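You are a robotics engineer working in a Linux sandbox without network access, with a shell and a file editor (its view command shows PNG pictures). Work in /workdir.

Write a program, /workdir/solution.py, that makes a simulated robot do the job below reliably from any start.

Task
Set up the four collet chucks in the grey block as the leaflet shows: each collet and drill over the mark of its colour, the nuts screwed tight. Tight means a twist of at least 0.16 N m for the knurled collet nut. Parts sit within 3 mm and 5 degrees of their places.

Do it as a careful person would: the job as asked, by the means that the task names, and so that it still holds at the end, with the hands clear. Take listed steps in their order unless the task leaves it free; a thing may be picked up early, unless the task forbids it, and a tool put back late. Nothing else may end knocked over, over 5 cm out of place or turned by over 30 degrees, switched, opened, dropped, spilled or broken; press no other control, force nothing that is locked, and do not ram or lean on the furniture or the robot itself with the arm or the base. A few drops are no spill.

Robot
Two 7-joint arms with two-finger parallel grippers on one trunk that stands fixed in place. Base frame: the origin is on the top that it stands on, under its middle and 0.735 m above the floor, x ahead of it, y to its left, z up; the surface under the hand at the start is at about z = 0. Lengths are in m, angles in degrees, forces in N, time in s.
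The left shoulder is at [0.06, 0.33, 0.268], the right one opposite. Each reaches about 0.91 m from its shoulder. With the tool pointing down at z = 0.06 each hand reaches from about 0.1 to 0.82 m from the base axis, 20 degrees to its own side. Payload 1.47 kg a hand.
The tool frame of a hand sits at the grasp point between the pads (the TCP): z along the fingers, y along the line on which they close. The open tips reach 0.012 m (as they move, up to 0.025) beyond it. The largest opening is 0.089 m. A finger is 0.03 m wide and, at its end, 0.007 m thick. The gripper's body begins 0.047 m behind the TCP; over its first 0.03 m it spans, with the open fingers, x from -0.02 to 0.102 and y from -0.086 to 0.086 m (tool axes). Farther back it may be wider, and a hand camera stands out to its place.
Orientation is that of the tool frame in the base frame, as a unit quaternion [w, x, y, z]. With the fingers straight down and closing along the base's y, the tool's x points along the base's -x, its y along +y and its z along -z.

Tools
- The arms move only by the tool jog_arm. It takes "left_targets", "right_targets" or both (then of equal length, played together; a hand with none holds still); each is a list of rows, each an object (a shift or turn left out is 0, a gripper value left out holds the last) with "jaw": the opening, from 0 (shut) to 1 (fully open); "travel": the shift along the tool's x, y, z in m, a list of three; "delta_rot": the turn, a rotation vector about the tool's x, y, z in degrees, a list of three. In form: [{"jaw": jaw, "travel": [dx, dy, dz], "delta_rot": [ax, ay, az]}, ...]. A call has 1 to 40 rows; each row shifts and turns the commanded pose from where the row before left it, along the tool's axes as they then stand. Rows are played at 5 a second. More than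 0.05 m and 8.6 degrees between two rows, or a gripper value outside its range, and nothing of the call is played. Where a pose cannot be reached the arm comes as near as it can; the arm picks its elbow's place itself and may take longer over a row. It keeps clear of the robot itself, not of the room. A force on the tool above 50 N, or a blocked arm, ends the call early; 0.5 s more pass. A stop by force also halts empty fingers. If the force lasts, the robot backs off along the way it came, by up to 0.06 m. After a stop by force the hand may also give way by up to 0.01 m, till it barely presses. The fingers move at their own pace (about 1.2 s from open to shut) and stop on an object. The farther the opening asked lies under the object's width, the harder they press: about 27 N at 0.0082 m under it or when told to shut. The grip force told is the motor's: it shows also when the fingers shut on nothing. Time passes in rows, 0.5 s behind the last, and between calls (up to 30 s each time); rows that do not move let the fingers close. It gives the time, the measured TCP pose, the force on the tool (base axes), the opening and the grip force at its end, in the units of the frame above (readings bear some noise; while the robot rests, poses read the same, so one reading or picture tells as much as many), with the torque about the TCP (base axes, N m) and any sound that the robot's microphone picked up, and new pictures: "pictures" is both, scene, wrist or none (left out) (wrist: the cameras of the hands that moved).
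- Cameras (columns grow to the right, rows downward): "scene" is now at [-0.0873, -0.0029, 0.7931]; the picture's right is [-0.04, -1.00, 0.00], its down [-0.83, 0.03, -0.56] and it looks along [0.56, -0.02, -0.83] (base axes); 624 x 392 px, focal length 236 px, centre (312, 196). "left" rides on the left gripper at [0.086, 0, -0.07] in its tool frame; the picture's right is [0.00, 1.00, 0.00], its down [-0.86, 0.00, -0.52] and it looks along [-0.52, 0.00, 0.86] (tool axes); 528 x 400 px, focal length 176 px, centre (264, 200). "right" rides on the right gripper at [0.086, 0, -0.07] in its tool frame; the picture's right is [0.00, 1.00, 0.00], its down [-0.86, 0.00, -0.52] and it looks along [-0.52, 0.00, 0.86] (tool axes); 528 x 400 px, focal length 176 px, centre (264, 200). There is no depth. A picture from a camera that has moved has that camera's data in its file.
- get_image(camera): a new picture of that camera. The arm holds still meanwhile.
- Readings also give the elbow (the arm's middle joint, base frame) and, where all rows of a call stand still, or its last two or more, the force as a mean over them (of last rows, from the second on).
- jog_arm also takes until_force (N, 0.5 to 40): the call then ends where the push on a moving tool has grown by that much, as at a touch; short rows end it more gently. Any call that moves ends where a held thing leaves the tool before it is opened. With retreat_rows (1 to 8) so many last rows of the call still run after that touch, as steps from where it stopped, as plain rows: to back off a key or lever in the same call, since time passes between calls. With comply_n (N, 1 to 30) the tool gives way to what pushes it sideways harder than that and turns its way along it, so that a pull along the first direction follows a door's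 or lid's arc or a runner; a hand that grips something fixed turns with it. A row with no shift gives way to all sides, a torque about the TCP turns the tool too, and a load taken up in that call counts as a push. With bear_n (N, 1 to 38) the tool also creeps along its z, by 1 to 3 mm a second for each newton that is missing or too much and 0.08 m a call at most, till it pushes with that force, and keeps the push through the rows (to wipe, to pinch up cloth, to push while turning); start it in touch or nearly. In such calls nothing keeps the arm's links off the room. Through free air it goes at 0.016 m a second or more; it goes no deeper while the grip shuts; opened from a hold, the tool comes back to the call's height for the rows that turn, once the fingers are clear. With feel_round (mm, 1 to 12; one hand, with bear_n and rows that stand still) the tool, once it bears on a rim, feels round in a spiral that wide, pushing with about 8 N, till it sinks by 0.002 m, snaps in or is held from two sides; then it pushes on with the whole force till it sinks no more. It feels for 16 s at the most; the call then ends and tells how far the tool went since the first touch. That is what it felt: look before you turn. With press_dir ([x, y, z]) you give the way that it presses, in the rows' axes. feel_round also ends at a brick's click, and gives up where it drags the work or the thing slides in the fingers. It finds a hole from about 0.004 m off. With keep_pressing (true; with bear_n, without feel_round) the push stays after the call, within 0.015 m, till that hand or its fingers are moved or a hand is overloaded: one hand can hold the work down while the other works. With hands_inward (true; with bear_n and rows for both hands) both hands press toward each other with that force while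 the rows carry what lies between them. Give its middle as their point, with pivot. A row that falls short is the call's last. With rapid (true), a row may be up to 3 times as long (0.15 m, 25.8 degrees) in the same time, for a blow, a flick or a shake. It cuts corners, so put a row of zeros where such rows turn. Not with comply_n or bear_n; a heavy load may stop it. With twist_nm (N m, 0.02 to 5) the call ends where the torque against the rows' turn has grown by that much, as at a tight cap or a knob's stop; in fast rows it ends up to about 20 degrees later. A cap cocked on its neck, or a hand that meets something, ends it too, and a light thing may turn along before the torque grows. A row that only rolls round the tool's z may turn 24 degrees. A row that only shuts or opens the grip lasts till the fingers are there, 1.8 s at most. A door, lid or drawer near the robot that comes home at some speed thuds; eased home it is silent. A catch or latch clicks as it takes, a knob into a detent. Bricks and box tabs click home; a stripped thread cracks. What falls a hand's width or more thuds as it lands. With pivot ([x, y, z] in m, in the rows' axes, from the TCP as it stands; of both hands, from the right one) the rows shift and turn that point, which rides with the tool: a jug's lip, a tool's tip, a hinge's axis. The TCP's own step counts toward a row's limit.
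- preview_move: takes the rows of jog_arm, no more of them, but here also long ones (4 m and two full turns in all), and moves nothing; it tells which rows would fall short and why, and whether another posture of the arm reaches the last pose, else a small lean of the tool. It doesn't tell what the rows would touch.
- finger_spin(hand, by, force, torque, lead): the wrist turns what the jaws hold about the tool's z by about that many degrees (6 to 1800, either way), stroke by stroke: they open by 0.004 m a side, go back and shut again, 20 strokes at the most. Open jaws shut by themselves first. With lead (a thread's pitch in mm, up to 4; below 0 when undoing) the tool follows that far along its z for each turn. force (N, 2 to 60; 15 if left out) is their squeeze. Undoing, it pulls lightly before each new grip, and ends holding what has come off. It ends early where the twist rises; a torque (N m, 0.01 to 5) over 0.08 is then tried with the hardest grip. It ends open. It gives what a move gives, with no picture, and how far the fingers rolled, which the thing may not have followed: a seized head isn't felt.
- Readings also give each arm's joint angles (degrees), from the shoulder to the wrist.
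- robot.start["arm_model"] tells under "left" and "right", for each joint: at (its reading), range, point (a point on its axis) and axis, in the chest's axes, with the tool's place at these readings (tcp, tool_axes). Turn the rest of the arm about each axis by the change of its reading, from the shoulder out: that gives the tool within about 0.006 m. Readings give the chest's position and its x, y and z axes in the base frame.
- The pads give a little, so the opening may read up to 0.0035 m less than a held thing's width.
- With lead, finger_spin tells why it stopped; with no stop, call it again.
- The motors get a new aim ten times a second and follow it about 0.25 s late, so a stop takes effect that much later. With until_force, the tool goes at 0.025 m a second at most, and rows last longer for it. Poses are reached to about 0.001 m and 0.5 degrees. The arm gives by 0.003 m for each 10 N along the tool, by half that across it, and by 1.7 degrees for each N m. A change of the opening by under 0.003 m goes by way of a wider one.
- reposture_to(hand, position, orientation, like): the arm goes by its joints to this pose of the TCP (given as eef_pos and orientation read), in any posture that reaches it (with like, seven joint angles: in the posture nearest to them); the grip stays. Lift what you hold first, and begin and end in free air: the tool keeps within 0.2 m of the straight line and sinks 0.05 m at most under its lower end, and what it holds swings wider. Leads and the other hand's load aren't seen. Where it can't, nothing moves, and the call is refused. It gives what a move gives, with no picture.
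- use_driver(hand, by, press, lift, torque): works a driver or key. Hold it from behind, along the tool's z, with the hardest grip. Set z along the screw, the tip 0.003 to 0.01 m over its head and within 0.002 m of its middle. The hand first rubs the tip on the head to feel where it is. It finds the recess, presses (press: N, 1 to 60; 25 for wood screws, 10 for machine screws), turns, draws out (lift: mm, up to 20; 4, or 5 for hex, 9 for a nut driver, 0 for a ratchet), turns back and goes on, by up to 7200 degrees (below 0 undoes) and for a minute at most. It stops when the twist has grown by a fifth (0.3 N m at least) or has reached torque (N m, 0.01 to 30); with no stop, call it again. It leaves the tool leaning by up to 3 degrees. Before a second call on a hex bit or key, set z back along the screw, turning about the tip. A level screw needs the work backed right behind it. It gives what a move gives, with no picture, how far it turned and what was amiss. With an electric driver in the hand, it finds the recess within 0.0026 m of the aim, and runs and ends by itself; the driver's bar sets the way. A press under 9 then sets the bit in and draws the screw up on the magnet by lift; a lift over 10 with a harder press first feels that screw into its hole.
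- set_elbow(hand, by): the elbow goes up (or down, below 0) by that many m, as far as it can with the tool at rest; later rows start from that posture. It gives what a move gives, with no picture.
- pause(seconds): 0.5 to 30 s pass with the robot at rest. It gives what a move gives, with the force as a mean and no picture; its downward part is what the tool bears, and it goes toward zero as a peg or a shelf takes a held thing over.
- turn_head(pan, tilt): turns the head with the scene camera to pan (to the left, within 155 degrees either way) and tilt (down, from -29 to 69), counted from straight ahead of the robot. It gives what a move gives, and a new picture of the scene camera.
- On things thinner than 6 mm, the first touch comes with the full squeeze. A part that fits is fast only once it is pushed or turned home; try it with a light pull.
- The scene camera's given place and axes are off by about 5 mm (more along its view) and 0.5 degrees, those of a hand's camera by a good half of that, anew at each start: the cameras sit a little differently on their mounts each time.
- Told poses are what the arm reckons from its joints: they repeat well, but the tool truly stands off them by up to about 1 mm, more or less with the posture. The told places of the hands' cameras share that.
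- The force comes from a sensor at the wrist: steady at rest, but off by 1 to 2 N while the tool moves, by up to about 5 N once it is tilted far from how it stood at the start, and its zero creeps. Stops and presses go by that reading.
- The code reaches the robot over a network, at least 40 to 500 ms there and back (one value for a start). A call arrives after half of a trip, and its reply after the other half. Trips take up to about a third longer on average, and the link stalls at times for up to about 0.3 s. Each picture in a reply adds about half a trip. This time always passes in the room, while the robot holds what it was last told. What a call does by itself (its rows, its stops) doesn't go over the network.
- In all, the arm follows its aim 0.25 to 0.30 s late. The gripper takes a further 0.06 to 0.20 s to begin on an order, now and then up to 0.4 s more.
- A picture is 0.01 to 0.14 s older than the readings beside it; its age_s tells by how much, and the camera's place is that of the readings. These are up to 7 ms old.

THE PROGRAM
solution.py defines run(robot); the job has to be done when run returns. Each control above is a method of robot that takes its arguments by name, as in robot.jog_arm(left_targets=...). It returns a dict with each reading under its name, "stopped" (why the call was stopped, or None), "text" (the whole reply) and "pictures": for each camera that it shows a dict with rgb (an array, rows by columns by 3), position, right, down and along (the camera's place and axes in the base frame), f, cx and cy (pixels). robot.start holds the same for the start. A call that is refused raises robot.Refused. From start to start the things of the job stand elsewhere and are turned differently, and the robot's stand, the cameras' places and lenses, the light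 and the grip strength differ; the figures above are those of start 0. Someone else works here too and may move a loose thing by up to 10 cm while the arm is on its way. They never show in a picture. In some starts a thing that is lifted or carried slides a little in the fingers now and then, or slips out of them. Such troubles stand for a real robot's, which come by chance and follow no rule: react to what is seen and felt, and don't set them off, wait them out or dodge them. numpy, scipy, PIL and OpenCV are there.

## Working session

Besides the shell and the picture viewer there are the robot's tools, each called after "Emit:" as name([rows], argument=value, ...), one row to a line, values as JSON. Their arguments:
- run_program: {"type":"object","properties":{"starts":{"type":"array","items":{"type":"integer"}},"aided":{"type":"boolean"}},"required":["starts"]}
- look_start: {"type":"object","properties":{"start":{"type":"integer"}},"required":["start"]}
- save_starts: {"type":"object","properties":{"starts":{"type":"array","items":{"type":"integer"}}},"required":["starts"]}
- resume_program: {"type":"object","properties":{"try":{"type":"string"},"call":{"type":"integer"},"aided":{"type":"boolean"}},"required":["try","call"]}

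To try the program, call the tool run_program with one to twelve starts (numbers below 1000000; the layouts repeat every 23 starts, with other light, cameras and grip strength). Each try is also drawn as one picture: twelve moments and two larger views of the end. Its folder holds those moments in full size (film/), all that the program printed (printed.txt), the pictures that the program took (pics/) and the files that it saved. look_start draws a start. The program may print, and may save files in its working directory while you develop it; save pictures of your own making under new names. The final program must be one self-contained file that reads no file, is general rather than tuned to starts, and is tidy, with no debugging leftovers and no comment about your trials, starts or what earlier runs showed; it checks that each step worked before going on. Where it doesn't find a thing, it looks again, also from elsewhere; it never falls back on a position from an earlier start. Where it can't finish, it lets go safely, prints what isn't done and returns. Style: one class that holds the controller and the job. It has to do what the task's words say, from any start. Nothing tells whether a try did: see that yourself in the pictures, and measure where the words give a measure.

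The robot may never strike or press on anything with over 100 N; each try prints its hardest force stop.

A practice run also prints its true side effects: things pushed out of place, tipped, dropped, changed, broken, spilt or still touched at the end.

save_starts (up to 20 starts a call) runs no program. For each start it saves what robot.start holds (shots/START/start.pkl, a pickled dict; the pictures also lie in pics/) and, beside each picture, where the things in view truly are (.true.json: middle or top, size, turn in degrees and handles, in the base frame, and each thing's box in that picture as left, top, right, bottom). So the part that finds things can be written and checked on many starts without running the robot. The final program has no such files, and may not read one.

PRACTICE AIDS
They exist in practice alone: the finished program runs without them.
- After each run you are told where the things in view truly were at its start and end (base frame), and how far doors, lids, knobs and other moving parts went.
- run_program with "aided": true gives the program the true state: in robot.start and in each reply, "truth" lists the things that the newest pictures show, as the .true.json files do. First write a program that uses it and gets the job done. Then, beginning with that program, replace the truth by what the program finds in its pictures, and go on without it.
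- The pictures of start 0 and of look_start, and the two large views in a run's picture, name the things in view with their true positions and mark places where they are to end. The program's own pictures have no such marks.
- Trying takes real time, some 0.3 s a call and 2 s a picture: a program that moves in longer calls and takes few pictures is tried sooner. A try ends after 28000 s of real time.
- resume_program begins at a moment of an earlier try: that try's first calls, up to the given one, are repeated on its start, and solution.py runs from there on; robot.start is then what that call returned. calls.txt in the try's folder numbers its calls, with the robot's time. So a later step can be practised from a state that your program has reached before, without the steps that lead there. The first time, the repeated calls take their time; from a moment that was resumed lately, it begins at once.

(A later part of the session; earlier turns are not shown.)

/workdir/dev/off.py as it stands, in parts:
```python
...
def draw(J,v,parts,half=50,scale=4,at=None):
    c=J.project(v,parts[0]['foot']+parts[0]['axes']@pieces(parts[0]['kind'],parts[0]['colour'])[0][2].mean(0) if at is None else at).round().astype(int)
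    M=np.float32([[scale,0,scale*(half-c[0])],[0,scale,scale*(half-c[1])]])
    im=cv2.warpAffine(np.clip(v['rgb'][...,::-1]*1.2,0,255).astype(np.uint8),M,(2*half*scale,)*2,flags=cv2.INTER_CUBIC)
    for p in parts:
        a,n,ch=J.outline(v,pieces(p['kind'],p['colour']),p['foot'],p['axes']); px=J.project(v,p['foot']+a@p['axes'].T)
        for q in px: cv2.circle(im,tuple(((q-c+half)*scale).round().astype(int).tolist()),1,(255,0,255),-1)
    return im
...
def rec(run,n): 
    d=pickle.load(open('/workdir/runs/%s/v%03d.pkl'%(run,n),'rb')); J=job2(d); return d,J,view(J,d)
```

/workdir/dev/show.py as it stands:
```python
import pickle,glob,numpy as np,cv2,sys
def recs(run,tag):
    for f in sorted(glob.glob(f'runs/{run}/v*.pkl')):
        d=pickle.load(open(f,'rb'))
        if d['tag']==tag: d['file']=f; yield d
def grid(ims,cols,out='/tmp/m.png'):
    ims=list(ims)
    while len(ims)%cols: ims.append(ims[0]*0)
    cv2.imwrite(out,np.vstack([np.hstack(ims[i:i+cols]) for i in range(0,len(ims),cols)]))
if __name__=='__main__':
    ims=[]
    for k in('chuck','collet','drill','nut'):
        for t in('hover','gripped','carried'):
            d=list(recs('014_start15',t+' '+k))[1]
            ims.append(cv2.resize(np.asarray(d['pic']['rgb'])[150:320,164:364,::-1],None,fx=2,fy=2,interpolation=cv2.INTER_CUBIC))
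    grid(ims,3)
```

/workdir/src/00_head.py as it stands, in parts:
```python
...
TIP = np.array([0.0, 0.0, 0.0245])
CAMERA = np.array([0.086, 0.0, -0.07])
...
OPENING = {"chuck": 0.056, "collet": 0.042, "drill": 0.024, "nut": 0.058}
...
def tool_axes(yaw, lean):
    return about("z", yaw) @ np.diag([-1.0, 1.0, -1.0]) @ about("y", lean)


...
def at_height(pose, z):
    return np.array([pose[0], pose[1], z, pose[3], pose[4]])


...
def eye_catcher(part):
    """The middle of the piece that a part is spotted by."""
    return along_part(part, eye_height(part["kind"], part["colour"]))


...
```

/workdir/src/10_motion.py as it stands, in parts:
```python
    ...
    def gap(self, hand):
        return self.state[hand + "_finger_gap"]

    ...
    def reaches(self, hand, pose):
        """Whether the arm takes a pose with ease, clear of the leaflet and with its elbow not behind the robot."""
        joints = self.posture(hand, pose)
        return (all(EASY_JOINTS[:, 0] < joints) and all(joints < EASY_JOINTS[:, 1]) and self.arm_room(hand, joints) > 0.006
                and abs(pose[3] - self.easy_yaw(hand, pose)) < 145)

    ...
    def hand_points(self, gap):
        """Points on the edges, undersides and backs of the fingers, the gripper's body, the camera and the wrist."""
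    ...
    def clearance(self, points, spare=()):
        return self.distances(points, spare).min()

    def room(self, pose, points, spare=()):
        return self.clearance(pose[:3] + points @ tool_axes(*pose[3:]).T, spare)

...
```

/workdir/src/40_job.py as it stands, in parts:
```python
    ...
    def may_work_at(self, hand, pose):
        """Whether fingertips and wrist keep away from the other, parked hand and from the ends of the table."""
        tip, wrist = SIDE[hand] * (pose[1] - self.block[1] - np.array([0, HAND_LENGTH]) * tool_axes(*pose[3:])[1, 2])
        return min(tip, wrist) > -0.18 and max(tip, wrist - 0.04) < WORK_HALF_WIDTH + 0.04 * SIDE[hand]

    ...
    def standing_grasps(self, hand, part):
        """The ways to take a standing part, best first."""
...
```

```bash
cd /workdir; cat dev/off.py dev/lg.sh dev/wrap.py dev/held.py dev/heldset.py dev/snaps.py build.sh final.sh dev/ed.py; ls dev; ls runs | tail -30
```

```text
"""offline helpers"""
import pickle,glob,sys,time,os
sys.path.insert(0,'/workdir/dev')
exec(''.join(open(f).read() for f in sorted(glob.glob('/workdir/src/*.py'))))
from show import grid
np.set_printoptions(precision=2,suppress=True,linewidth=200)
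CN={'six':'red','eight':'yellow','ten':'green','twelve':'blue'}
def job(d):
    J=ChuckSetter.__new__(ChuckSetter); J.state=d['state']; J.mount={h:d['mount'] for h in SIDE}; J.held={h:None for h in SIDE}; J.order=COLOURS; J.parts=[]; J.boxes={}; J.block=None; J.leaflet=None
    if d['block'] is not None: J.set_block(d['block'])
    return J
def view(J,d): J.state=d['state']; return J.view_of(d['hand'],d['pic'])
def tparts(d):
    o=[]
    for t in d['truth']:
        k=t['name'].split()[-1]
        if k in('chuck','collet','drill','nut'): o.append(dict(kind=k,colour=CN.get(t['name'].split()[0]),foot=np.array(t['centre'])-[0,0,t['size'][2]/2+0.0005*(k in('collet','nut') and t['centre'][2]<.03)],axes=about('z',t['yaw']),identity=object(),tilt=t['tilt'],centre=np.array(t['centre']),yaw=t['yaw']))
    return o
def tboxes(J,d):
    for t in d['truth']:
        if t['name'].split()[-1] in('board','block'): J.boxes[t['name']]=(np.array(t['centre'][:2]),t['yaw'],np.array(t['size'][:2])/2,t['foot_top_z'][1])
def recs(pat,tags=None):
    for f in sorted(glob.glob(f'/workdir/runs/{pat}/v*.pkl')):
        d=pickle.load(open(f,'rb')); d['file']=f[14:]
        if tags is None or d['tag'] in tags: yield d
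def draw(J,v,parts,half=50,scale=4,at=None):
    c=J.project(v,parts[0]['foot']+parts[0]['axes']@pieces(parts[0]['kind'],parts[0]['colour'])[0][2].mean(0) if at is None else at).round().astype(int)
    M=np.float32([[scale,0,scale*(half-c[0])],[0,scale,scale*(half-c[1])]])
    im=cv2.warpAffine(np.clip(v['rgb'][...,::-1]*1.2,0,255).astype(np.uint8),M,(2*half*scale,)*2,flags=cv2.INTER_CUBIC)
    for p in parts:
        a,n,ch=J.outline(v,pieces(p['kind'],p['colour']),p['foot'],p['axes']); px=J.project(v,p['foot']+a@p['axes'].T)
        for q in px: cv2.circle(im,tuple(((q-c+half)*scale).round().astype(int).tolist()),1,(255,0,255),-1)
    return im
def job2(d):
    J=ChuckSetter.__new__(ChuckSetter); J.__dict__.update(d['self']); J.state=d['state']
    if 'boxes' in d['self']: J.fixtures={k:(*b[:3],0,b[3]) for k,b in J.boxes.items()}
    return J
def rec(run,n): 
    d=pickle.load(open('/workdir/runs/%s/v%03d.pkl'%(run,n),'rb')); J=job2(d); return d,J,view(J,d)
#!/bin/bash
# run from to
awk -v a=$2 -v b=$3 '$1>=a && $1<=b' /workdir/runs/$1/log.txt | grep -v -E "blobs" | sed -e "s/\['set_all.*//" -e 's/RuntimeError: //' -e 's/; the commanded.*//' | awk '{ if ($3=="sight") {buf[n++]=$0; next} if ($3=="spot"||$3=="stock") n=0; for(i=0;i<n;i++) print buf[i]; n=0; print }' | cut -c1-${4:-170}


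import pickle, traceback, time
CN={'six':'red','eight':'yellow','ten':'green','twelve':'blue'}
def fmt(x): return np.round(x,2).tolist() if isinstance(x,(np.ndarray,float,np.floating)) else x
class Spy:
    def __init__(s,robot): s.r=robot; s.start=robot.start; s.Refused=robot.Refused; s.n=0; s.job=None; s.truth=robot.start.get('truth',[])
    def __getattr__(s,name):
        def call(**k):
            s.n+=1; r=getattr(s.r,name)(**k)
            if r.get('truth') and name=='get_image': s.truth=r['truth']
            if name!='get_image':
                for l in r['text'].split('\n'):
                    if l and not l.startswith(('left_','right_','chest','head','time_s','left joints allow','right joints allow','stops so','hardest')) and 'as was asked' not in l and 'amount asked' not in l: s.job.note('   >',name,l[:160])
                for h in SIDE:
                    if s.job and s.job.arm_room(h,r[h+'_joint angles'])<0.008: s.job.note('   NEAR LEAFLET',h,s.job.arm_room(h,r[h+'_joint angles'])*1000)
                if r['right_elbow'][1]<-0.42: s.job.note('   ELBOW',r['right_elbow'],r['right_joint angles'])
            return r
        return call
class Dev(ChuckSetter):
    count=0
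    def note(self,*a):
        if a[0]=='blobs' and not a[2]: return
        if a[0]=='locate':
            f=max(a[2],key=lambda f:(self.convincing(f),f['share'])); a=(traceback.extract_stack(limit=3)[0].name,f['kind'],f['colour'],((f['foot']-a[1]['foot'])*1000).round(1),f['share'],f['count'],f['paint'],*self.err(f))
        print('%4d %6.1f'%(self.robot.n,self.state['time_s']),*map(fmt,a),file=open('log.txt','a'))
    def err(self,p):
        L={'chuck':.086,'collet':.035,'nut':.023}.get(p['kind']) or DRILL_LENGTH[p['colour']]; c=along_part(p,L/2)
        T=[t for t in self.robot.truth if t['name'].split()[-1]==p['kind'] and CN.get(t['name'].split()[0])==p['colour']]
        if not T: return ()
        t=min(T,key=lambda t:np.linalg.norm(t['centre']-c)); return 'err',((c-t['centre'])*1000).round(1),'tilt',t['tilt'],'yaw',t['yaw']
    def look(self,hand):
        r=self.robot.get_image(camera=hand); self.count+=1
        st=traceback.extract_stack(limit=2)[0].name
        pickle.dump(dict(hand=hand,tag=st,call=self.robot.n,pic=dict(r['pictures'][hand]),truth=r.get('truth',[]),state={k:v for k,v in self.state.items() if k not in('pictures','truth','text')},mount=self.mount[hand],block=self.block,self=self.snap()),open('v%03d.pkl'%self.count,'wb'))
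        return self.view_of(hand,r['pictures'][hand])
    def snap(self): return {k:v for k,v in self.__dict__.items() if k not in('robot','state','mishaps')}
    def mark(self,name):
        self.note('==',name,'v%03d'%self.count); pickle.dump(self.snap(),open('s%04d.pkl'%self.robot.n,'wb'))
    def take_stock(self,views,fallen):
        t=time.process_time(); super().take_stock(views,fallen); self.note('stock',time.process_time()-t,self.missing(),[(p['kind'],p['colour'],(p['foot']*1000).round().tolist(),p['axes'][:,2].round(2).tolist()) for p in self.parts if not upright(p) or (p['foot'][2]>0.01 and not p['station'])])
    def bring(self,kind,colour):
        self.mark('bring %s %s'%(kind,colour)); super().bring(kind,colour)
    def pick(self,hand,part):
        super().pick(hand,part); self.note('picked',part['kind'],hand,(raised(self.pose[hand],-.04)*[1000,1000,1000,1,1]).round(),'slant',self.slant(hand),self.gap(hand)*1000,self.state[hand+'_joint angles'])
    def put_down(self,hand,pose):
        self.note('put down',(pose*[1000,1000,1000,1,1]).round()); super().put_down(hand,pose)
    def tighten(self,colour):
        self.mark('tighten '+colour); super().tighten(colour); self.note('true',*self.err(dict(self.placed('nut',colour),foot=self.placed('nut',colour)['foot']*[1,1,0]+[0,0,TIGHT_SEAT])))
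    def recover(self):
        self.note('TROUBLE',traceback.format_exc().strip().split('\n')[-1][:150],[f.name for f in traceback.extract_tb(__import__('sys').exc_info()[2])]); super().recover(); self.mark('recovered')
def make(robot,cls=None):
    spy=Spy(robot); job=(cls or Dev)(spy); spy.job=job; return job
def _drag(self,part):
    r=ChuckSetter.drag(self,part); self.note('dragged',r,part['kind'],(eye_catcher(part)*1000).round(),[(self.pose[h]*[1000,1000,1000,1,1]).round().tolist() for h in SIDE]); return r
Dev.drag=_drag
exec(open('dev/off.py').read())
ims=[]
def show(run,ns,kind,half=70,scale=2):
  for n in ns:
    d,J,v=rec(run,n); h=d['hand']
    if not J.held[h]: print(n,'not held'); continue
    p=J.carried(h); L={'chuck':.086,'collet':.035,'nut':.023}.get(p['kind']) or DRILL_LENGTH[p['colour']]; c=along_part(p,L/2)
    T=[t for t in d['truth'] if t['name'].endswith(kind)]
    t=min(T,key=lambda t:np.linalg.norm(t['centre']-c))
    print(n,d['call'],'tip',J.measured_pose(h)*[1000,1000,1000,1,1],'est',c*1000,round(tilt_of(p),1),'true',t['centre'],t['tilt'],t['yaw'],'gap',J.gap(h),'F',J.force(h))
    ims.append(cv2.resize(draw(J,v,[p],half=half,scale=scale),(320,320)))
if __name__=='__main__':
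  show('032_start1015',[32,33,35,38],'chuck',100,2)
  show('032_start1015',[72,73,74,75,80,83,84,85],'drill',80,2)
  grid(ims,4)
exec(open('dev/off.py').read())
import sys
out=[]
for run in [r for r in sorted(glob.glob('runs/0[23]*')) if '031_' not in r]:
    prev=None
    for f in sorted(glob.glob(run+'/v???.pkl'))[:330]:
        d=pickle.load(open(f,'rb')); first=prev!='insert'; prev=d['tag']
        if d['tag']!='insert' or 'self' not in d or not d['truth']: continue
        J=job2(d); h=d['hand']
        if not J.held[h]: continue
        p=J.carried(h); L={'chuck':.086,'collet':.035,'nut':.023}.get(p['kind']) or DRILL_LENGTH[p['colour']]; c=along_part(p,L/2)
        T=[t for t in d['truth'] if t['name'].endswith(p['kind'])]
        if not T: continue
        t=min(T,key=lambda t:np.linalg.norm(t['centre']-c))
        if np.linalg.norm(t['centre']-c)>.04: continue
        out.append(dict(f=f,first=first,kind=p['kind'],colour=p['colour'],std=J.held[h].get('stood at') is not None,err=(t['centre']-c)*1000,tilt=t['tilt'],spin=wrapped(t['yaw']-heading_of(p['axes'][:,0]),180)))
pickle.dump(out,open('/tmp/held.pkl','wb'))
for k in KINDS:
    O=[o for o in out if o['kind']==k and o['first'] and o['std']]
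    print(k,len(O))
    for o in O:
        if o['tilt']>1 or abs(o['err'][2])>2: print('  ',o['f'][5:],o['err'],o['tilt'],round(o['spin']))
print([round(o['spin'],1) for o in out if o['kind']=='chuck' and o['first'] and o['std']])
"""usage: snaps.py main.py run:call:code ..."""
import sys
print('SNAPS={')
for a in sys.argv[1:]:
    run,n,code=a.split(':',2); n=int(n)
    t=[float(l.split()[1]) for l in open('/workdir/runs/%s/calls.txt'%run) if l.split()[0]==str(n)][0]
    print('%r:(%r,%r),'%(t,open('/workdir/runs/%s/s%04d.pkl'%(run,n),'rb').read(),code))
print('''}
def run(robot):
    blob,code=SNAPS[min(SNAPS,key=lambda t:abs(t-robot.start['time_s']))]
    J=make(robot); d=pickle.loads(blob); J.__dict__.update(d)
    def until(kind,colour,n=5):
        for i in range(n):
            if J.placed(kind,colour): break
            try:
                if i or not J.loose(kind,colour): J.search(kind,colour)
                J.bring(kind,colour)
            except J.mishaps as e:
                print(e); J.recover()
        print('placed',bool(J.placed(kind,colour)))
    exec(code)
''')
#!/bin/bash
cd /workdir
cat src/00_head.py <(echo) src/10_motion.py <(echo) src/20_vision.py src/30_find.py src/40_job.py dev/wrap.py ${1:-dev/main.py} > solution.py
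python3 -c "import solution"; python3 -m pyflakes solution.py 2>/dev/null
#!/bin/bash
cd /workdir
cat src/00_head.py <(echo) src/10_motion.py <(echo) src/20_vision.py src/30_find.py src/40_job.py > /tmp/full.py
python3 - <<'P'
import re
s=open('/tmp/full.py').read()
s=s.replace('    def note(self, *things):\n        pass\n\n','')
s=re.sub(r'^ *self\.note\(.*\n','',s,flags=re.M)
s=s.rstrip('\n')+'\n\n\ndef run(robot):\n    ChuckSetter(robot).run()\n'
open('/workdir/solution.py','w').write(s)
P
python3 -c "import solution"; grep -n "note" solution.py; wc -l solution.py
def sub(f,*pairs):
    f='/workdir/'+f; s=open(f).read()
    for a,b in pairs:
        assert s.count(a)==1,(f,a,s.count(a))
        s=s.replace(a,b)
    open(f,'w').write(s)
def method(f,name,new):
    import re
    f='/workdir/'+f; s=open(f).read()
    a=s.index('    def %s('%name); m=re.search(r'\n\n    (def |@|# ---)',s[a:]); b=a+m.start()+1 if m else len(s)
    open(f,'w').write(s[:a]+new.lstrip('\n')+s[b:] if new else s[:a]+s[b+1:])
aided_job.py
base.py
cal0.pkl
dims.py
ed.py
exp_drift.py
exp_ins.py
fk.py
held.py
heldset.py
leaf.py
lg.sh
m_drop.py
m_notight.py
m_torque.py
main.py
mont.py
off.py
show.py
snap.py
snaps.py
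sweep.py
tri.py
wrap.py
024_start2
024_start3
024_start5
024_start7
025_start1
026_start11
027_start3
028_start1
029_start11
030_start1012
030_start1013
030_start1014
030_start1015
030_start1016
030_start1017
030_start1018
030_start1019
030_start1020
030_start1021
030_start1022
030_start1023
031_start1015
031_start1016
031_start1018
031_start1020
031_start1021
032_start1015
032_start1016
032_start1018
032_start1020
```

```bash
cd /workdir; cat runs/032_start1016/printed.txt | head -50; echo; cat runs/030_start1016/printed.txt; echo; cat runs/030_start1018/printed.txt; echo; cat runs/030_start1015/printed.txt
```

```text
The collet for the yellow mark: stopped in row 8 (left hand): the held thing left the tool; the commanded pose is now the measured one
The collet for the yellow mark: stopped in row 1 (left hand): the held thing left the tool; the commanded pose is now the measured one
The collet for the yellow mark: the fingers did not close on it
The collet for the yellow mark: it is no longer where it was seen
The collet for the yellow mark: it is no longer where it was seen
The collet for the yellow mark: it is no longer where it was seen
The collet for the yellow mark: the fingers did not close on it
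The collet for the yellow mark: the fingers did not close on it
The collet for the yellow mark: it is no longer where it was seen
The collet for the yellow mark: it is no longer where it was seen
The drill for the blue mark: it does not sit in its seat
The drill for the blue mark: it was not found
The drill for the blue mark: it was not found
The collet for the yellow mark: it is no longer where it was seen
The collet for the yellow mark: it is no longer where it was seen
The collet for the yellow mark: it is no longer where it was seen
The collet for the yellow mark: it is no longer where it was seen
The collet for the yellow mark: it is no longer where it was seen
The collet for the yellow mark: it is no longer where it was seen
The collet for the yellow mark: it is no longer where it was seen
The collet for the yellow mark: it is no longer where it was seen
The collet for the yellow mark: it is no longer where it was seen
The collet for the yellow mark: it is no longer where it was seen
The collet for the yellow mark: the fingers did not close on it
The collet for the yellow mark: it is no longer where it was seen
The drill for the blue mark: it was not found
The drill for the blue mark: it was not found
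Not done: the collet at the yellow mark is not set; the drill at the yellow mark is not set; the drill at the blue mark is not set; the nut at the yellow mark is not set; the nut at the blue mark is not set; the nut at the red mark is not tight; the nut at the yellow mark is not tight; the nut at the green mark is not tight; the nut at the blue mark is not tight.

The collet for the blue mark: stopped in row 7 (left hand): the held thing left the tool; the commanded pose is now the measured one
The collet for the blue mark: it is no longer where it was seen
The collet for the blue mark: it is no longer where it was seen
The collet for the blue mark: it is no longer where it was seen
The collet for the blue mark: it is no longer where it was seen
The collet for the blue mark: it is no longer where it was seen
The collet for the blue mark: it is no longer where it was seen
The collet for the blue mark: it is no longer where it was seen
The collet for the blue mark: it is no longer where it was seen
The collet for the blue mark: it is no longer where it was seen
The collet for the blue mark: it is no longer where it was seen
The collet for the blue mark: it is no longer where it was seen
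All four chucks are set up and their nuts are tight.

The collet for the red mark: it is no longer where it was seen
The drill for the red mark: it is no longer where it was seen
The drill for the red mark: it is no longer where it was seen
The drill for the red mark: it is no longer where it was seen
The drill for the red mark: it is no longer where it was seen
The drill for the yellow mark: it does not sit in its seat
The drill for the yellow mark: there is no room to take it
The drill for the yellow mark: there is no room to take it
The drill for the yellow mark: there is no room to take it
The drill for the yellow mark: there is no room to take it
The drill for the yellow mark: there is no room to take it
The drill for the yellow mark: there is no room to take it
Not done: the drill at the yellow mark is not set; the nut at the yellow mark is not set; the nut at the yellow mark is not tight.

The collet for the yellow mark: it is no longer where it was seen
The nut for the green mark: stopped in row 10 (left hand): the held thing left the tool; the commanded pose is now the measured one
The nut for the green mark: it did not go into its seat
The nut for the green mark: it did not go into its seat
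The nut for the green mark: it did not go into its seat
The nut for the yellow mark: it did not go into its seat
The nut for the yellow mark: stopped in row 10 (left hand): the held thing left the tool; the commanded pose is now the measured one
All four chucks are set up and their nuts are tight.
```

```bash
cd /workdir; grep -n "==" runs/032_start1016/log.txt | head -40; dev/lg.sh 032_start1016 130 330 220 | grep -v "spot" | head -90
```

```text
27:  64   77.8 == bring chuck blue v023
33:  80  117.0 == bring chuck green v026
39:  94  140.9 == bring chuck yellow v029
45: 110  166.8 == bring chuck red v032
55: 132  196.2 == bring collet red v037
62: 152  226.2 == bring collet yellow v041
68: 164  244.1 == recovered v043
83: 175  253.8 == bring collet yellow v047
90: 189  279.0 == recovered v049
104: 200  288.2 == bring collet yellow v053
121: 218  320.7 == bring collet yellow v057
125: 230  345.0 == recovered v059
126: 230  345.0 == bring collet green v059
133: 247  369.2 == bring collet blue v063
151: 275  403.4 == bring collet yellow v071
166: 293  433.6 == bring collet yellow v075
170: 302  453.9 == recovered v077
182: 312  462.1 == bring collet yellow v081
186: 321  481.4 == recovered v083
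198: 331  490.1 == bring collet yellow v087
202: 340  510.0 == recovered v089
214: 350  518.9 == bring collet yellow v093
218: 362  544.3 == recovered v095
230: 372  552.7 == bring collet yellow v099
234: 384  577.2 == recovered v101
246: 394  585.1 == bring collet yellow v105
250: 403  606.6 == recovered v107
262: 413  614.6 == bring collet yellow v111
266: 422  635.6 == recovered v113
267: 422  635.6 == bring drill red v113
273: 440  662.8 == bring drill green v116
279: 455  686.6 == bring drill blue v119
296: 485  728.3 == recovered v127
360: 587  924.7 == recovered v151
420: 693 1101.4 == recovered v175
421: 693 1101.4 == bring nut green v175
427: 712 1135.8 == bring nut red v178
433: 727 1163.4 == bring collet yellow v181
437: 737 1179.5 == recovered v183
448: 747 1187.8 == bring collet yellow v187
 130  193.9 lowered chuck red [0.0, 0.0] -2.5 6.59 [-0.5, -0.2, -2.7]
 132  196.2 == bring collet red v037
 140  209.2 sight collet red [-0.0, -0.3, 0.0] 0.93 78.0 0.84 err [-0.9, -0.1, -0.5] tilt 0 yaw 80.0
 142  211.5 sight collet red [0.5, -0.1, 0.0] 0.88 96.0 0.86 err [-0.5, -0.2, -0.5] tilt 0 yaw 80.0
 145  215.2 picked collet left [563.0, 228.0, 18.0, 170.0, 0.0] slant -0.12 25.6 [10.5, 19.4, 1.0, 117.5, -0.4, 43.2, 1.9]
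 147  219.5 held collet 0.02 0.09 -0.0 0.89
 149  224.0 lowered collet red [0.0, 0.0] 0.0 74.31 [0.0, 0.0, 0.4]
 152  226.2 in_seat collet red [0.0, -0.0, -0.3] 1.0 62.0 0.86 err [-0.5, 0.4, -0.6] tilt 0 yaw 90.0
 152  226.2 == bring collet yellow v041
 157  234.1 sight collet yellow [-0.0, -0.4, 0.0] 0.9 78.0 0.77 err [-0.1, -0.4, -0.4] tilt 0 yaw 97.0
 159  236.5 sight collet yellow [0.1, 0.1, 0.0] 0.91 103.0 0.81 err [0.0, -0.3, -0.4] tilt 0 yaw 97.0
 161  239.4 picked collet left [459.0, 354.0, 18.0, 170.0, 0.0] slant 0.0 25.2 [-2.0, 1.1, -1.5, 142.5, 0.1, 36.4, -13.8]
 162  239.4    > jog_arm stopped in row 8 (left hand): the held thing left the tool
 162  241.5 TROUBLE stopped in row 8 (left hand): the held thing left the tool
 164  244.1 == recovered v043
 175  253.8 stock 5.37 {} [('collet', 'yellow', [440.0, 356.0, 9.0], [-0.94, 0.31, 0.16])]
 175  253.8 == bring collet yellow v047
 180  267.7 sight collet yellow [0.3, -0.6, 0.6] 0.68 71.0 0.36 err [-0.4, -1.6, -0.2] tilt 82 yaw 82.0
 183  270.8 sight collet yellow [0.2, -1.1, 0.3] 0.54 76.0 0.21 err [0.1, -2.0, 0.1] tilt 82 yaw 82.0
 186  274.6 picked collet left [429.0, 359.0, 5.0, 157.0, 0.0] slant -81.42 12.8 [-6.4, -1.6, 1.9, 149.0, 0.0, 32.4, -27.3]
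 186  274.6 put down [520.0, 310.0, 5.0, 258.0, -0.0]
 187  274.6    > jog_arm stopped in row 1 (left hand): the held thing left the tool
 187  275.8 TROUBLE stopped in row 1 (left hand): the held thing left the tool
 189  279.0 == recovered v049
 200  288.2 stock 5.73 {} [('collet', 'yellow', [424.0, 359.0, 9.0], [-0.88, 0.45, 0.15])]
 200  288.2 == bring collet yellow v053
 206  307.7 drag [407.23, 377.3, 23.52, 210000.0, 0.0] 27.18 [-1.2, 0.1, 4.9]
 207  308.9 drag [414.16, 381.3, 23.52, 210000.0, 0.0] 27.18 [-2.2, 0.2, 5.9]
 208  310.3 dragged True collet [399.0, 372.0, 14.0] [[414.0, 381.0, 64.0, 210.0, 0.0], [460.0, -320.0, 230.0, 180.0, 0.0]]
 218  320.7 stock 4.32 {} [('collet', 'yellow', [433.0, 368.0, 9.0], [-0.85, 0.5, 0.16])]
 218  320.7 == bring collet yellow v057
 223  334.0 sight collet yellow [0.6, -2.7, 1.2] 0.76 90.0 0.16 err [0.9, -1.0, 0.5] tilt 82 yaw 64.0
 226  337.3 sight collet yellow [0.4, -0.7, -0.3] 0.79 108.0 0.06 err [1.3, -1.7, 0.4] tilt 82 yaw 64.0
 229  342.4 TROUBLE the fingers did not close on it 
 230  345.0 == recovered v059
 230  345.0 == bring collet green v059
 234  350.9 sight collet green [-0.3, -0.3, 0.0] 0.91 83.0 0.77 err [-0.7, 0.2, -0.5] tilt 0 yaw 114.0
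 237  354.1 sight collet green [0.3, 0.1, -0.0] 0.93 110.0 0.75 err [-0.3, 0.4, -0.5] tilt 0 yaw 114.0
 239  357.0 picked collet left [530.0, 392.0, 18.0, 170.0, 0.0] slant -0.02 25.6 [-7.1, 13.1, -0.4, 126.8, 0.0, 39.9, -17.7]
 242  362.4 held collet 0.56 0.04 -0.0 0.94
 244  367.0 lowered collet green [0.0, 0.0] 0.0 74.64 [-0.3, -0.2, 0.6]
 247  369.2 in_seat collet green [0.0, 0.1, -0.6] 0.93 64.0 0.75 err [-0.9, -0.4, -0.9] tilt 0 yaw 125.0
 247  369.2 == bring collet blue v063
 252  377.2 sight collet blue [-0.4, 0.1, 0.0] 0.83 79.0 0.54 err [-0.9, 0.1, -0.4] tilt 0 yaw 106.0
 255  380.4 sight collet blue [0.2, -0.1, -0.0] 0.66 81.0 0.37 err [-0.7, 0.0, -0.4] tilt 0 yaw 106.0
 257  383.3 picked collet left [392.0, 227.0, 18.0, 120.0, 0.0] slant 0.1 24.8 [16.3, -7.9, 0.9, 153.0, 0.4, 34.9, -43.3]
 260  387.1 held collet 0.08 -0.34 0.0 0.91
 262  391.7 lowered collet blue [0.0, 0.0] 0.0 74.58 [-0.1, 0.1, 0.5]
 265  393.8 in_seat collet blue [0.0, 0.1, -0.5] 0.97 71.0 0.71 err [-0.9, -0.3, -0.8] tilt 0 yaw 164.0
 275  403.4 stock 3.84 {} [('collet', 'yellow', [424.0, 350.0, 9.0], [-0.93, 0.35, 0.16])]
 275  403.4 == bring collet yellow v071
 281  421.0 drag [407.34, 360.43, 23.51, 180000.0, 0.0] 26.47 [-1.7, 0.0, 5.3]
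 282  422.2 drag [415.34, 360.43, 23.51, 180000.0, 0.0] 26.47 [-2.0, 0.2, 5.0]
 283  423.6 dragged True collet [397.0, 360.0, 13.0] [[415.0, 360.0, 64.0, 180.0, 0.0], [460.0, -320.0, 230.0, 180.0, 0.0]]
 293  433.6 stock 4.7 {} [('collet', 'yellow', [434.0, 353.0, 9.0], [-0.96, 0.25, 0.14])]
 293  433.6 == bring collet yellow v075
 298  447.8 sight collet yellow [2.0, -0.8, 1.0] 0.81 95.0 0.19 err [1.1, -0.2, 0.3] tilt 82 yaw 67.0
 301  451.1 sight collet yellow [1.2, -0.2, -0.3] 0.7 97.0 0.02 err [2.2, -0.7, 0.3] tilt 82 yaw 67.0
 301  451.1 TROUBLE it is no longer where it was seen 
 302  453.9 == recovered v077
 312  462.1 stock 3.71 {} [('collet', 'yellow', [432.0, 349.0, 9.0], [-0.9, 0.41, 0.16])]
 312  462.1 == bring collet yellow v081
 317  475.3 sight collet yellow [0.7, -1.0, 0.0] 0.52 61.0 0.18 err [-0.5, -1.3, -0.6] tilt 82 yaw 67.0
 320  478.7 sight collet yellow [-7.2, 5.4, -0.2] 0.43 55.0 0.1 err [-8.1, 3.1, -0.9] tilt 82 yaw 67.0
 320  478.7 TROUBLE it is no longer where it was seen 
 321  481.4 == recovered v083
```

```bash
cd /workdir; cat > /tmp/a.py <<'E'
exec(open('dev/off.py').read())
ims=[]
for n in (48,49,58,59,76,77,82,83,88,89,94,95):
    d,J,v=rec('032_start1016',n)
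    p=[p for p in J.parts if p['kind']=='collet' and p['colour']=='yellow']
    t=[t for t in d['truth'] if t['name'].startswith('eight') and t['name'].endswith('collet')]
    print(n,d['tag'],d['call'],J.pose['left']*[1000,1000,1000,1,1],J.gap('left'),[(x['centre'],x['tilt'],x['yaw']) for x in t], p and (p[0]['foot']*1000,p[0]['axes'][:,2]))
    ims.append(cv2.resize(draw(J,v,p,half=80,scale=2),(320,320)))
grid(ims,4)
print([ (t['name'],t['centre'],t['size'],t['yaw']) for t in d['truth'] if t['name'].split()[-1] not in ('chuck','collet','nut')])
print(J.fixtures)
E
python3 /tmp/a.py; sed -n 215,232p runs/032_start1016/calls.txt | cut -c1-250
```

```text
48 come_round 180 [428.45 359.71  43.74 161.55   0.  ] 0.0416 [([0.424, 0.363, 0.012], 82, 82.0)] (array([439.56, 356.  ,   8.66]), array([-0.94,  0.31,  0.16]))
49 come_round 183 [428.89 359.46   4.78 159.9    0.  ] 0.0416 [([0.424, 0.363, 0.012], 82, 82.0)] (array([439.89, 355.43,   9.22]), array([-0.93,  0.34,  0.15]))
58 come_round 223 [423.94 373.56  51.26 149.53 -30.  ] 0.042 [([0.419, 0.376, 0.012], 82, 64.0)] (array([433.5 , 367.94,   8.63]), array([-0.85,  0.5 ,  0.16]))
59 come_round 226 [424.97 371.5    9.   145.45 -30.  ] 0.042 [([0.419, 0.376, 0.012], 82, 64.0)] (array([434.1 , 365.21,   9.81]), array([-0.81,  0.56,  0.16]))
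76 come_round 298 [423.15 355.81  50.79 165.18 -30.  ] 0.0423 [([0.418, 0.357, 0.012], 82, 67.0)] (array([433.77, 353.  ,   8.84]), array([-0.96,  0.25,  0.14]))
77 come_round 301 [425.18 355.16   9.   164.55 -30.  ] 0.0423 [([0.418, 0.357, 0.012], 82, 67.0)] (array([435.78, 352.23,   9.88]), array([-0.95,  0.26,  0.14]))
82 come_round 317 [422.29 353.34  51.93 155.72 -33.  ] 0.0423 [([0.418, 0.357, 0.012], 82, 67.0)] (array([432.23, 348.86,   8.65]), array([-0.9 ,  0.41,  0.16]))
83 come_round 320 [423.19 352.78   9.67 153.15 -33.  ] 0.0423 [([0.418, 0.357, 0.012], 82, 67.0)] (array([432.92, 347.85,   8.68]), array([-0.88,  0.45,  0.16]))
88 come_round 336 [422.58 354.93  50.59 160.99 -33.  ] 0.042 [([0.418, 0.357, 0.012], 82, 67.0)] (array([432.9 , 351.38,   7.66]), array([-0.93,  0.32,  0.16]))
89 come_round 339 [424.95 354.99   9.67 165.68 -33.  ] 0.042 [([0.418, 0.357, 0.012], 82, 67.0)] (array([435.53, 352.29,   9.33]), array([-0.96,  0.24,  0.15]))
94 come_round 355 [423.34 356.17  49.29 166.39 -27.  ] 0.042 [([0.418, 0.357, 0.012], 82, 67.0)] (array([434.03, 353.58,   8.94]), array([-0.97,  0.23,  0.1 ]))
95 come_round 358 [424.85 355.57   8.31 164.05 -27.  ] 0.042 [([0.418, 0.357, 0.012], 82, 67.0)] (array([435.43, 352.55,   9.93]), array([-0.96,  0.27,  0.11]))
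[('six millimetre drill', [0.364, 0.339, 0.05], [0.006, 0.006, 0.09], 112.0), ('eight millimetre drill', [0.336, 0.409, 0.053], [0.008, 0.008, 0.096], 112.0), ('ten millimetre drill', [0.379, 0.303, 0.056], [0.01, 0.01, 0.102], 112.0), ('twelve millimetre drill', [0.35, 0.374, 0.059], [0.012, 0.012, 0.108], 112.0)]
{'block': (array([0.41, 0.04]), np.float64(0.02724642335623001), (0.037, 0.152), 0, 0.0515), 'lugs': (array([0.41, 0.04]), np.float64(0.02724642335623001), (0.013, 0.172), 0, 0.012), ('chuck', 2): (array([ 0.45, -0.24]), 0.3598672151565552, array([0.07, 0.07]), 0, 0.033), ('drill', 3): (array([0.36, 0.34]), 0.0, array([0.03, 0.03]), 0, 0.033), ('drill', 4): (array([0.35, 0.37]), 111.93565368652344, array([0.06, 0.03]), 0, 0.033), ('drill', 5): (array([0.36, 0.36]), 21.75318717956543, array([0.03, 0.08]), 0, 0.033), ('drill', 6): (array([0.36, 0.36]), 21.75318717956543, array([0.03, 0.08]), 0, 0.033)}
215 318.6 s reposture_to
216 318.6 s get_image
217 320.7 s reposture_to
218 320.7 s get_image
219 327.4 s reposture_to
220 329.6 s jog_arm
221 330.6 s jog_arm
222 334.0 s jog_arm
223 334.1 s get_image
224 334.9 s jog_arm
225 337.3 s jog_arm
226 337.4 s get_image
227 338.3 s jog_arm
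228 339.9 s jog_arm
229 342.4 s jog_arm
230 345.0 s jog_arm
231 346.5 s reposture_to
232 347.5 s jog_arm
```

View /tmp/m.png

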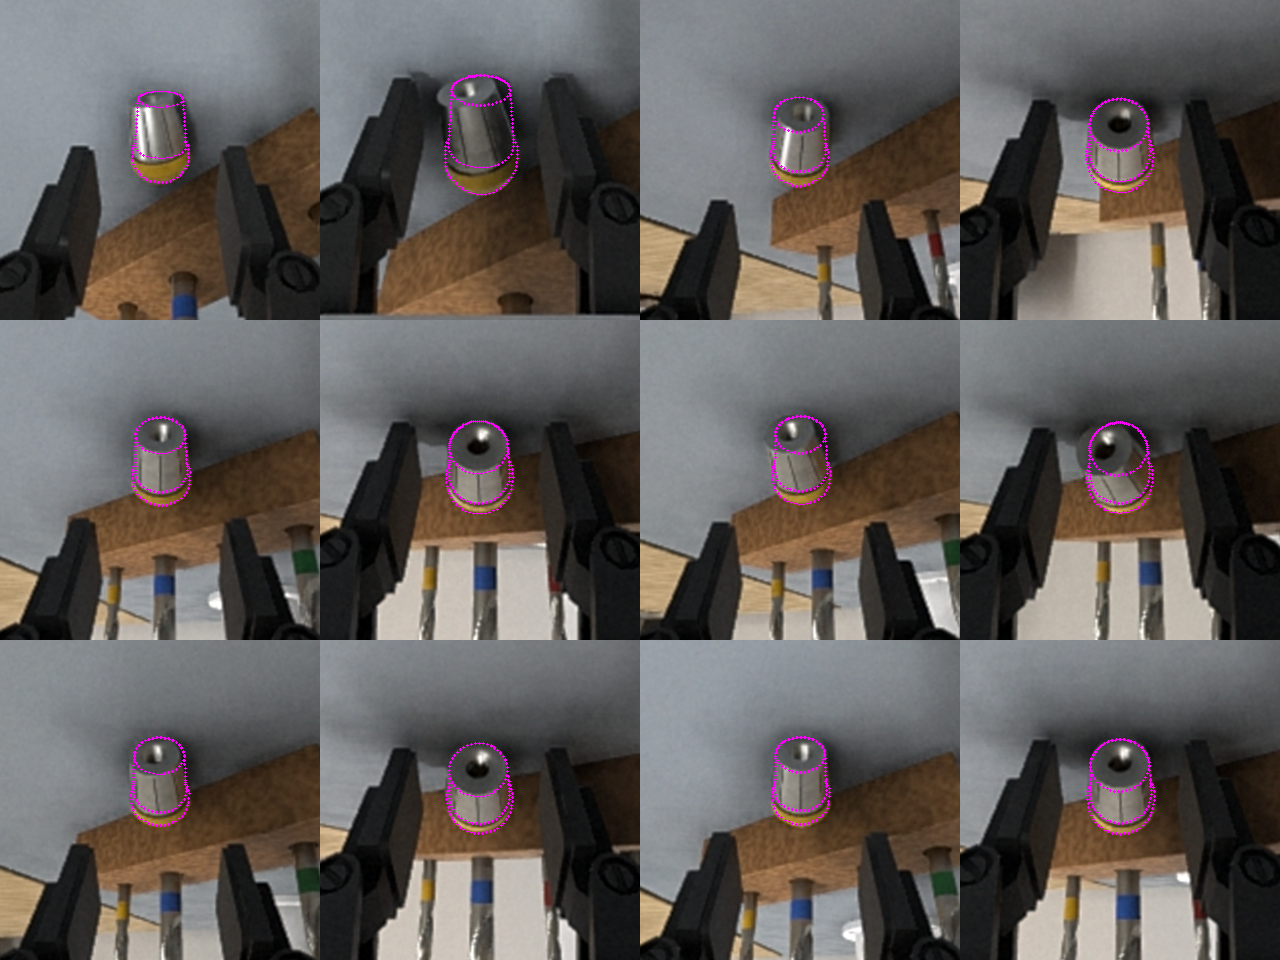

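```bash
cd /workdir; grep -n -E "drill" runs/032_start1018/log.txt | grep -v -E "spot|blobs" | cut -c1-200 | head -40; sed -n 228,229p runs/032_start1016/calls.txt; cat dev/main.py dev/m_notight.py dev/m_drop.py
```

```text
116: 275  431.9 == bring drill red v069
117: 281  438.2 sight drill red [0.2, 1.0, 0.0] 0.65 24.0 0.0 err [0.3, 1.5, -0.0] tilt 0 yaw 78.0
121: 292  449.0 sight drill yellow [0.2, 0.0, -0.0] 0.71 34.67 0.82 err [0.8, 0.1, -0.0] tilt 0 yaw 78.0
122: 292  449.0 sight drill green [-0.1, 0.4, -0.0] 0.81 30.0 0.67 err [0.3, 0.7, -0.0] tilt 0 yaw 78.0
123: 292  449.0 sight drill blue [-0.1, 0.1, -0.0] 0.76 43.67 0.48 err [0.1, 0.9, -0.0] tilt 0 yaw 78.0
127: 292  449.0 == bring drill red v074
128: 297  456.4 sight drill red [0.1, 0.8, 0.0] 0.71 27.0 0.0 err [0.2, 1.6, 0.0] tilt 0 yaw 78.0
132: 308  467.8 sight drill yellow [0.5, -0.1, 0.0] 0.73 36.0 0.9 err [1.3, 0.0, -0.0] tilt 0 yaw 78.0
133: 308  467.8 sight drill green [0.5, 0.1, -0.0] 0.76 29.0 0.68 err [0.8, 0.8, -0.1] tilt 0 yaw 78.0
134: 308  467.8 sight drill blue [0.4, 0.1, -0.0] 0.74 42.67 0.47 err [0.5, 1.0, -0.1] tilt 0 yaw 78.0
138: 308  467.8 == bring drill red v079
139: 313  476.5 sight drill red [-0.1, 1.1, -0.0] 0.71 27.0 0.0 err [0.4, 2.1, -0.0] tilt 0 yaw 78.0
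143: 324  487.4 sight drill yellow [-0.4, -0.0, -0.0] 0.76 37.33 0.82 err [0.9, 0.0, -0.0] tilt 0 yaw 78.0
144: 324  487.4 sight drill green [-0.2, -0.3, -0.0] 0.78 29.33 0.67 err [0.6, 0.5, -0.1] tilt 0 yaw 78.0
145: 324  487.4 sight drill blue [-0.4, -0.0, -0.0] 0.79 45.33 0.48 err [0.1, 0.9, -0.1] tilt 0 yaw 78.0
149: 324  487.4 == bring drill red v084
150: 329  494.4 sight drill red [0.1, 1.1, 0.0] 0.73 27.0 0.0 err [0.4, 1.9, -0.0] tilt 0 yaw 78.0
153: 330  496.3 == bring drill yellow v085
154: 333  499.9 sight drill yellow [0.3, 0.1, 0.0] 0.77 50.0 0.83 err [1.2, 0.1, -0.0] tilt 0 yaw 78.0
155: 335  503.3 sight drill yellow [0.5, 0.4, -0.0] 0.77 82.0 0.92 err [1.6, 0.4, -0.1] tilt 0 yaw 78.0
156: 338  507.3 picked drill left [299.0, 427.0, 60.0, 200.0, -15.0] slant -15.06 8.0 [-20.5, -19.4, -1.2, 152.9, -1.0, 61.4, -1.1]
157: 342  515.1 held drill -0.28 -0.98 0.0 0.7
158: 344  521.0 lowered drill yellow [0.0, 0.0] 0.0 69.93 [-0.1, -0.2, 0.5]
159: 346  523.3 == bring drill green v088
160: 350  528.4 sight drill green [0.8, -0.1, -0.0] 0.75 53.0 0.73 err [1.4, 0.4, -0.1] tilt 0 yaw 78.0
161: 353  533.0 sight drill green [0.4, -0.2, -0.1] 0.87 97.0 0.79 err [1.8, 0.2, -0.2] tilt 0 yaw 78.0
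162: 356  536.8 picked drill left [276.0, 315.0, 60.0, 170.0, -15.0] slant -14.97 9.9 [5.1, -28.8, 0.1, 160.2, -1.2, 63.6, -4.2]
163: 359  541.9 held drill -0.13 -0.21 -0.0 0.68
164: 361  547.9 lowered drill green [0.0, 0.0] 0.0 69.75 [0.2, -0.5, 0.7]
165: 363  550.2 == bring drill blue v091
166: 367  555.8 sight drill blue [0.2, -0.1, -0.0] 0.76 58.0 0.51 err [1.3, -0.2, -0.1] tilt 0 yaw 78.0
167: 369  559.7 sight drill blue [0.4, -0.1, 0.0] 0.83 96.0 0.7 err [1.8, -0.3, -0.1] tilt 0 yaw 78.0
168: 372  564.5 picked drill left [291.0, 390.0, 60.0, 170.0, -15.0] slant -15.0 12.0 [-9.4, -24.5, -0.2, 157.3, -5.8, 61.5, -16.1]
169: 375  569.7 held drill -0.11 -0.09 -0.0 0.87
170: 377  575.6 lowered drill blue [0.0, 0.0] 0.0 69.84 [-0.4, -0.3, 0.4]
175: 390  587.5 == bring drill red v098
176: 395  593.1 sight drill red [0.5, -0.4, -0.0] 0.75 44.0 0.65 err [0.6, 0.7, 0.0] tilt 0 yaw 78.0
177: 398  597.3 sight drill red [0.8, -0.6, 0.0] 0.87 82.0 0.91 err [1.4, 0.1, 0.0] tilt 0 yaw 78.0
178: 401  601.2 picked drill left [283.0, 352.0, 60.0, 170.0, -15.0] slant -14.97 6.0 [-2.1, -27.3, -0.4, 159.2, -3.6, 62.9, -10.5]
179: 405  608.9 held drill 0.32 -0.13 -0.0 0.69
228 339.9 s jog_arm
229 342.4 s jog_arm
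def run(robot):
    make(robot).run()
Dev.tighten_all=lambda self:None
def run(robot):
    make(robot).run()
import io,contextlib
class Drop(Dev):
    fuse=None
    def pick(self,hand,part):
        if not hasattr(self,'rng'): self.rng=np.random.default_rng(SEED+int(abs(sum(self.robot.start['left_joint angles'])*100+self.robot.start['pictures']['left']['f']*1000))); self.done=set()
        self.fuse=None
        if upright(part) and part['kind']==self.task[0] and self.task not in self.done:
            self.done.add(self.task)
            if self.rng.random()<CHANCE[part['kind']] and sum(self.missing().values())+sum(not upright(p) for p in self.parts)<2: self.fuse=int(self.rng.integers(5,20))
        super().pick(hand,part)
    def bring(self,kind,colour):
        self.task=(kind,colour); super().bring(kind,colour)
    def jog(self,hand,rows,**o):
        if self.fuse and self.held[hand] and not o and 'travel' in rows[0]:
            if self.fuse<=len(rows):
                k=self.fuse; self.fuse=None; p=self.held[hand]
                rows=[dict(r) for r in rows[:k+1]]; rows[max(k-2,0)]['jaw']=(width_of(p)+0.003)/FULL_GAP
                super().jog(hand,rows); self.set_gap(hand,0)
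                self.robot.pause(seconds=1.5); self.robot.get_image(camera='scene')
                T=[t for t in self.robot.truth if t['name'].split()[-1]==p['kind'] and CN.get(t['name'].split()[0])==p['colour']]
                self.note('DROP',p['kind'],p['colour'],self.measured_pose(hand)[:3]*1000,[(t['centre'],t['tilt']) for t in T if p['colour'] or t['tilt']>3])
                return 'stopped: the held thing left the tool; the commanded pose is now the measured one'
            self.fuse-=len(rows)
        return super().jog(hand,rows,**o)
    def tighten_all(self): pass
def run(robot):
    j=make(robot,Drop)
    with contextlib.redirect_stdout(io.StringIO()) as o: j.run()
    print([l for l in o.getvalue().split('\n') if l.startswith('Stopped')],[(k,c) for k in KINDS for c in COLOURS if not j.placed(k,c)])
SEED=1; CHANCE=dict(chuck=.4,collet=.5,drill=.5,nut=1)
```

```bash
cd /workdir; cat > /tmp/a.py <<'E'
exec(open('dev/off.py').read())
d,J,v=rec('032_start1018',70)
part=[p for p in J.parts if p['kind']=='drill' and p['colour']=='red'][0]
pts=J.hand_points(OPENING['drill'])
def hidden(pose):
    eye = pose[:3] + tool_axes(*pose[3:]) @ (CAMERA - TIP)
    return J.clearance(np.linspace(eye_catcher(part), eye, 40)[7:], [part])
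print([(p['colour'],p['foot']*1000) for p in J.parts if p['kind']=='drill'])
for pose in J.standing_grasps('left',part):
    ok=J.reaches('left',pose) and J.reaches('left',at_height(pose,.18))
    if ok and J.may_work_at('left',pose): print(pose[3:],round(hidden(pose)*1000,1),round(hidden(at_height(pose,.12))*1000,1),round(J.room(pose,pts,[part])*1000,1))
E
python3 /tmp/a.py
```

```text
[('red', array([282.16, 352.56,   4.99])), ('yellow', array([297.62, 427.11,   4.98])), ('green', array([274.41, 315.23,   4.98])), ('blue', array([290.13, 389.84,   4.96]))]
[170. -15.] 29.5 36.3 -1.3
[160. -15.] 29.5 35.4 -2.0
[180. -15.] 29.5 33.2 -4.8
[150. -15.] 29.5 32.1 -3.6
[190. -15.] 29.5 29.9 -4.7
[140. -15.] 28.8 28.8 -4.0
[200. -15.] 26.5 26.5 -3.8
[130. -15.] 25.2 25.2 -3.7
[210. -15.] 22.5 22.5 -3.1
[120. -15.] 20.6 20.6 1.2
[220. -15.] 17.6 17.6 1.8
[170. -30.] 24.1 34.9 2.9
[230. -15.] 12.1 12.1 2.4
[160. -30.] 24.1 34.9 2.0
[180. -30.] 24.1 34.0 0.5
[240. -15.] 5.9 5.9 2.4
[150. -30.] 24.1 32.7 0.3
[190. -30.] 24.1 30.3 -2.9
[140. -30.] 24.1 29.0 -3.8
[200. -30.] 24.1 26.5 -4.5
[130. -30.] 24.1 25.2 -3.6
[210. -30.] 22.5 22.5 -4.4
[120. -30.] 20.6 20.6 -4.0
[220. -30.] 17.7 17.7 -5.5
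[110. -30.] 15.3 15.3 -3.1
[230. -30.] 12.1 12.1 -3.0
[100. -30.] 9.4 9.4 -2.7
[240. -30.] 6.0 6.0 -5.0
[250. -15.] -0.5 -0.5 5.9
[250. -30.] -0.5 -0.5 1.0
[260. -30.] -4.3 -4.3 4.8
[270. -30.] 2.2 2.2 -1.8
```

```bash
cd /workdir; ls runs/030_start1018 runs/030_start1018/film; ls runs/030_start1018/pics | wc -l; ls runs/030_start1018/pics | sed -n 1,10p; cat runs/030_start1018/pics/$(ls runs/030_start1018/pics | grep json | sed -n 100p)
```

```text
runs/030_start1018:
calls.txt
film
film.png
pics
printed.txt
solution.py

runs/030_start1018/film:
00_0s.png
01_31s.png
02_80s.png
03_131s.png
04_207s.png
05_293s.png
06_451s.png
07_600s.png
08_743s.png
09_870s.png
10_1070s.png
11_1238s.png
268
000_left.json
000_left.png
000_right.json
000_right.png
000_scene.json
000_scene.png
007_scene.json
007_scene.png
009_left.json
009_left.png
{"position": [0.5456, -0.0962, 0.265], "right": [0.0002, -1.0, -0.0003], "down": [-0.8564, -0.0002, 0.5162], "along": [-0.5162, 0.0001, -0.8564], "f": 176.4, "cx": 264.0, "cy": 200.0, "age_s": 0.13}
```

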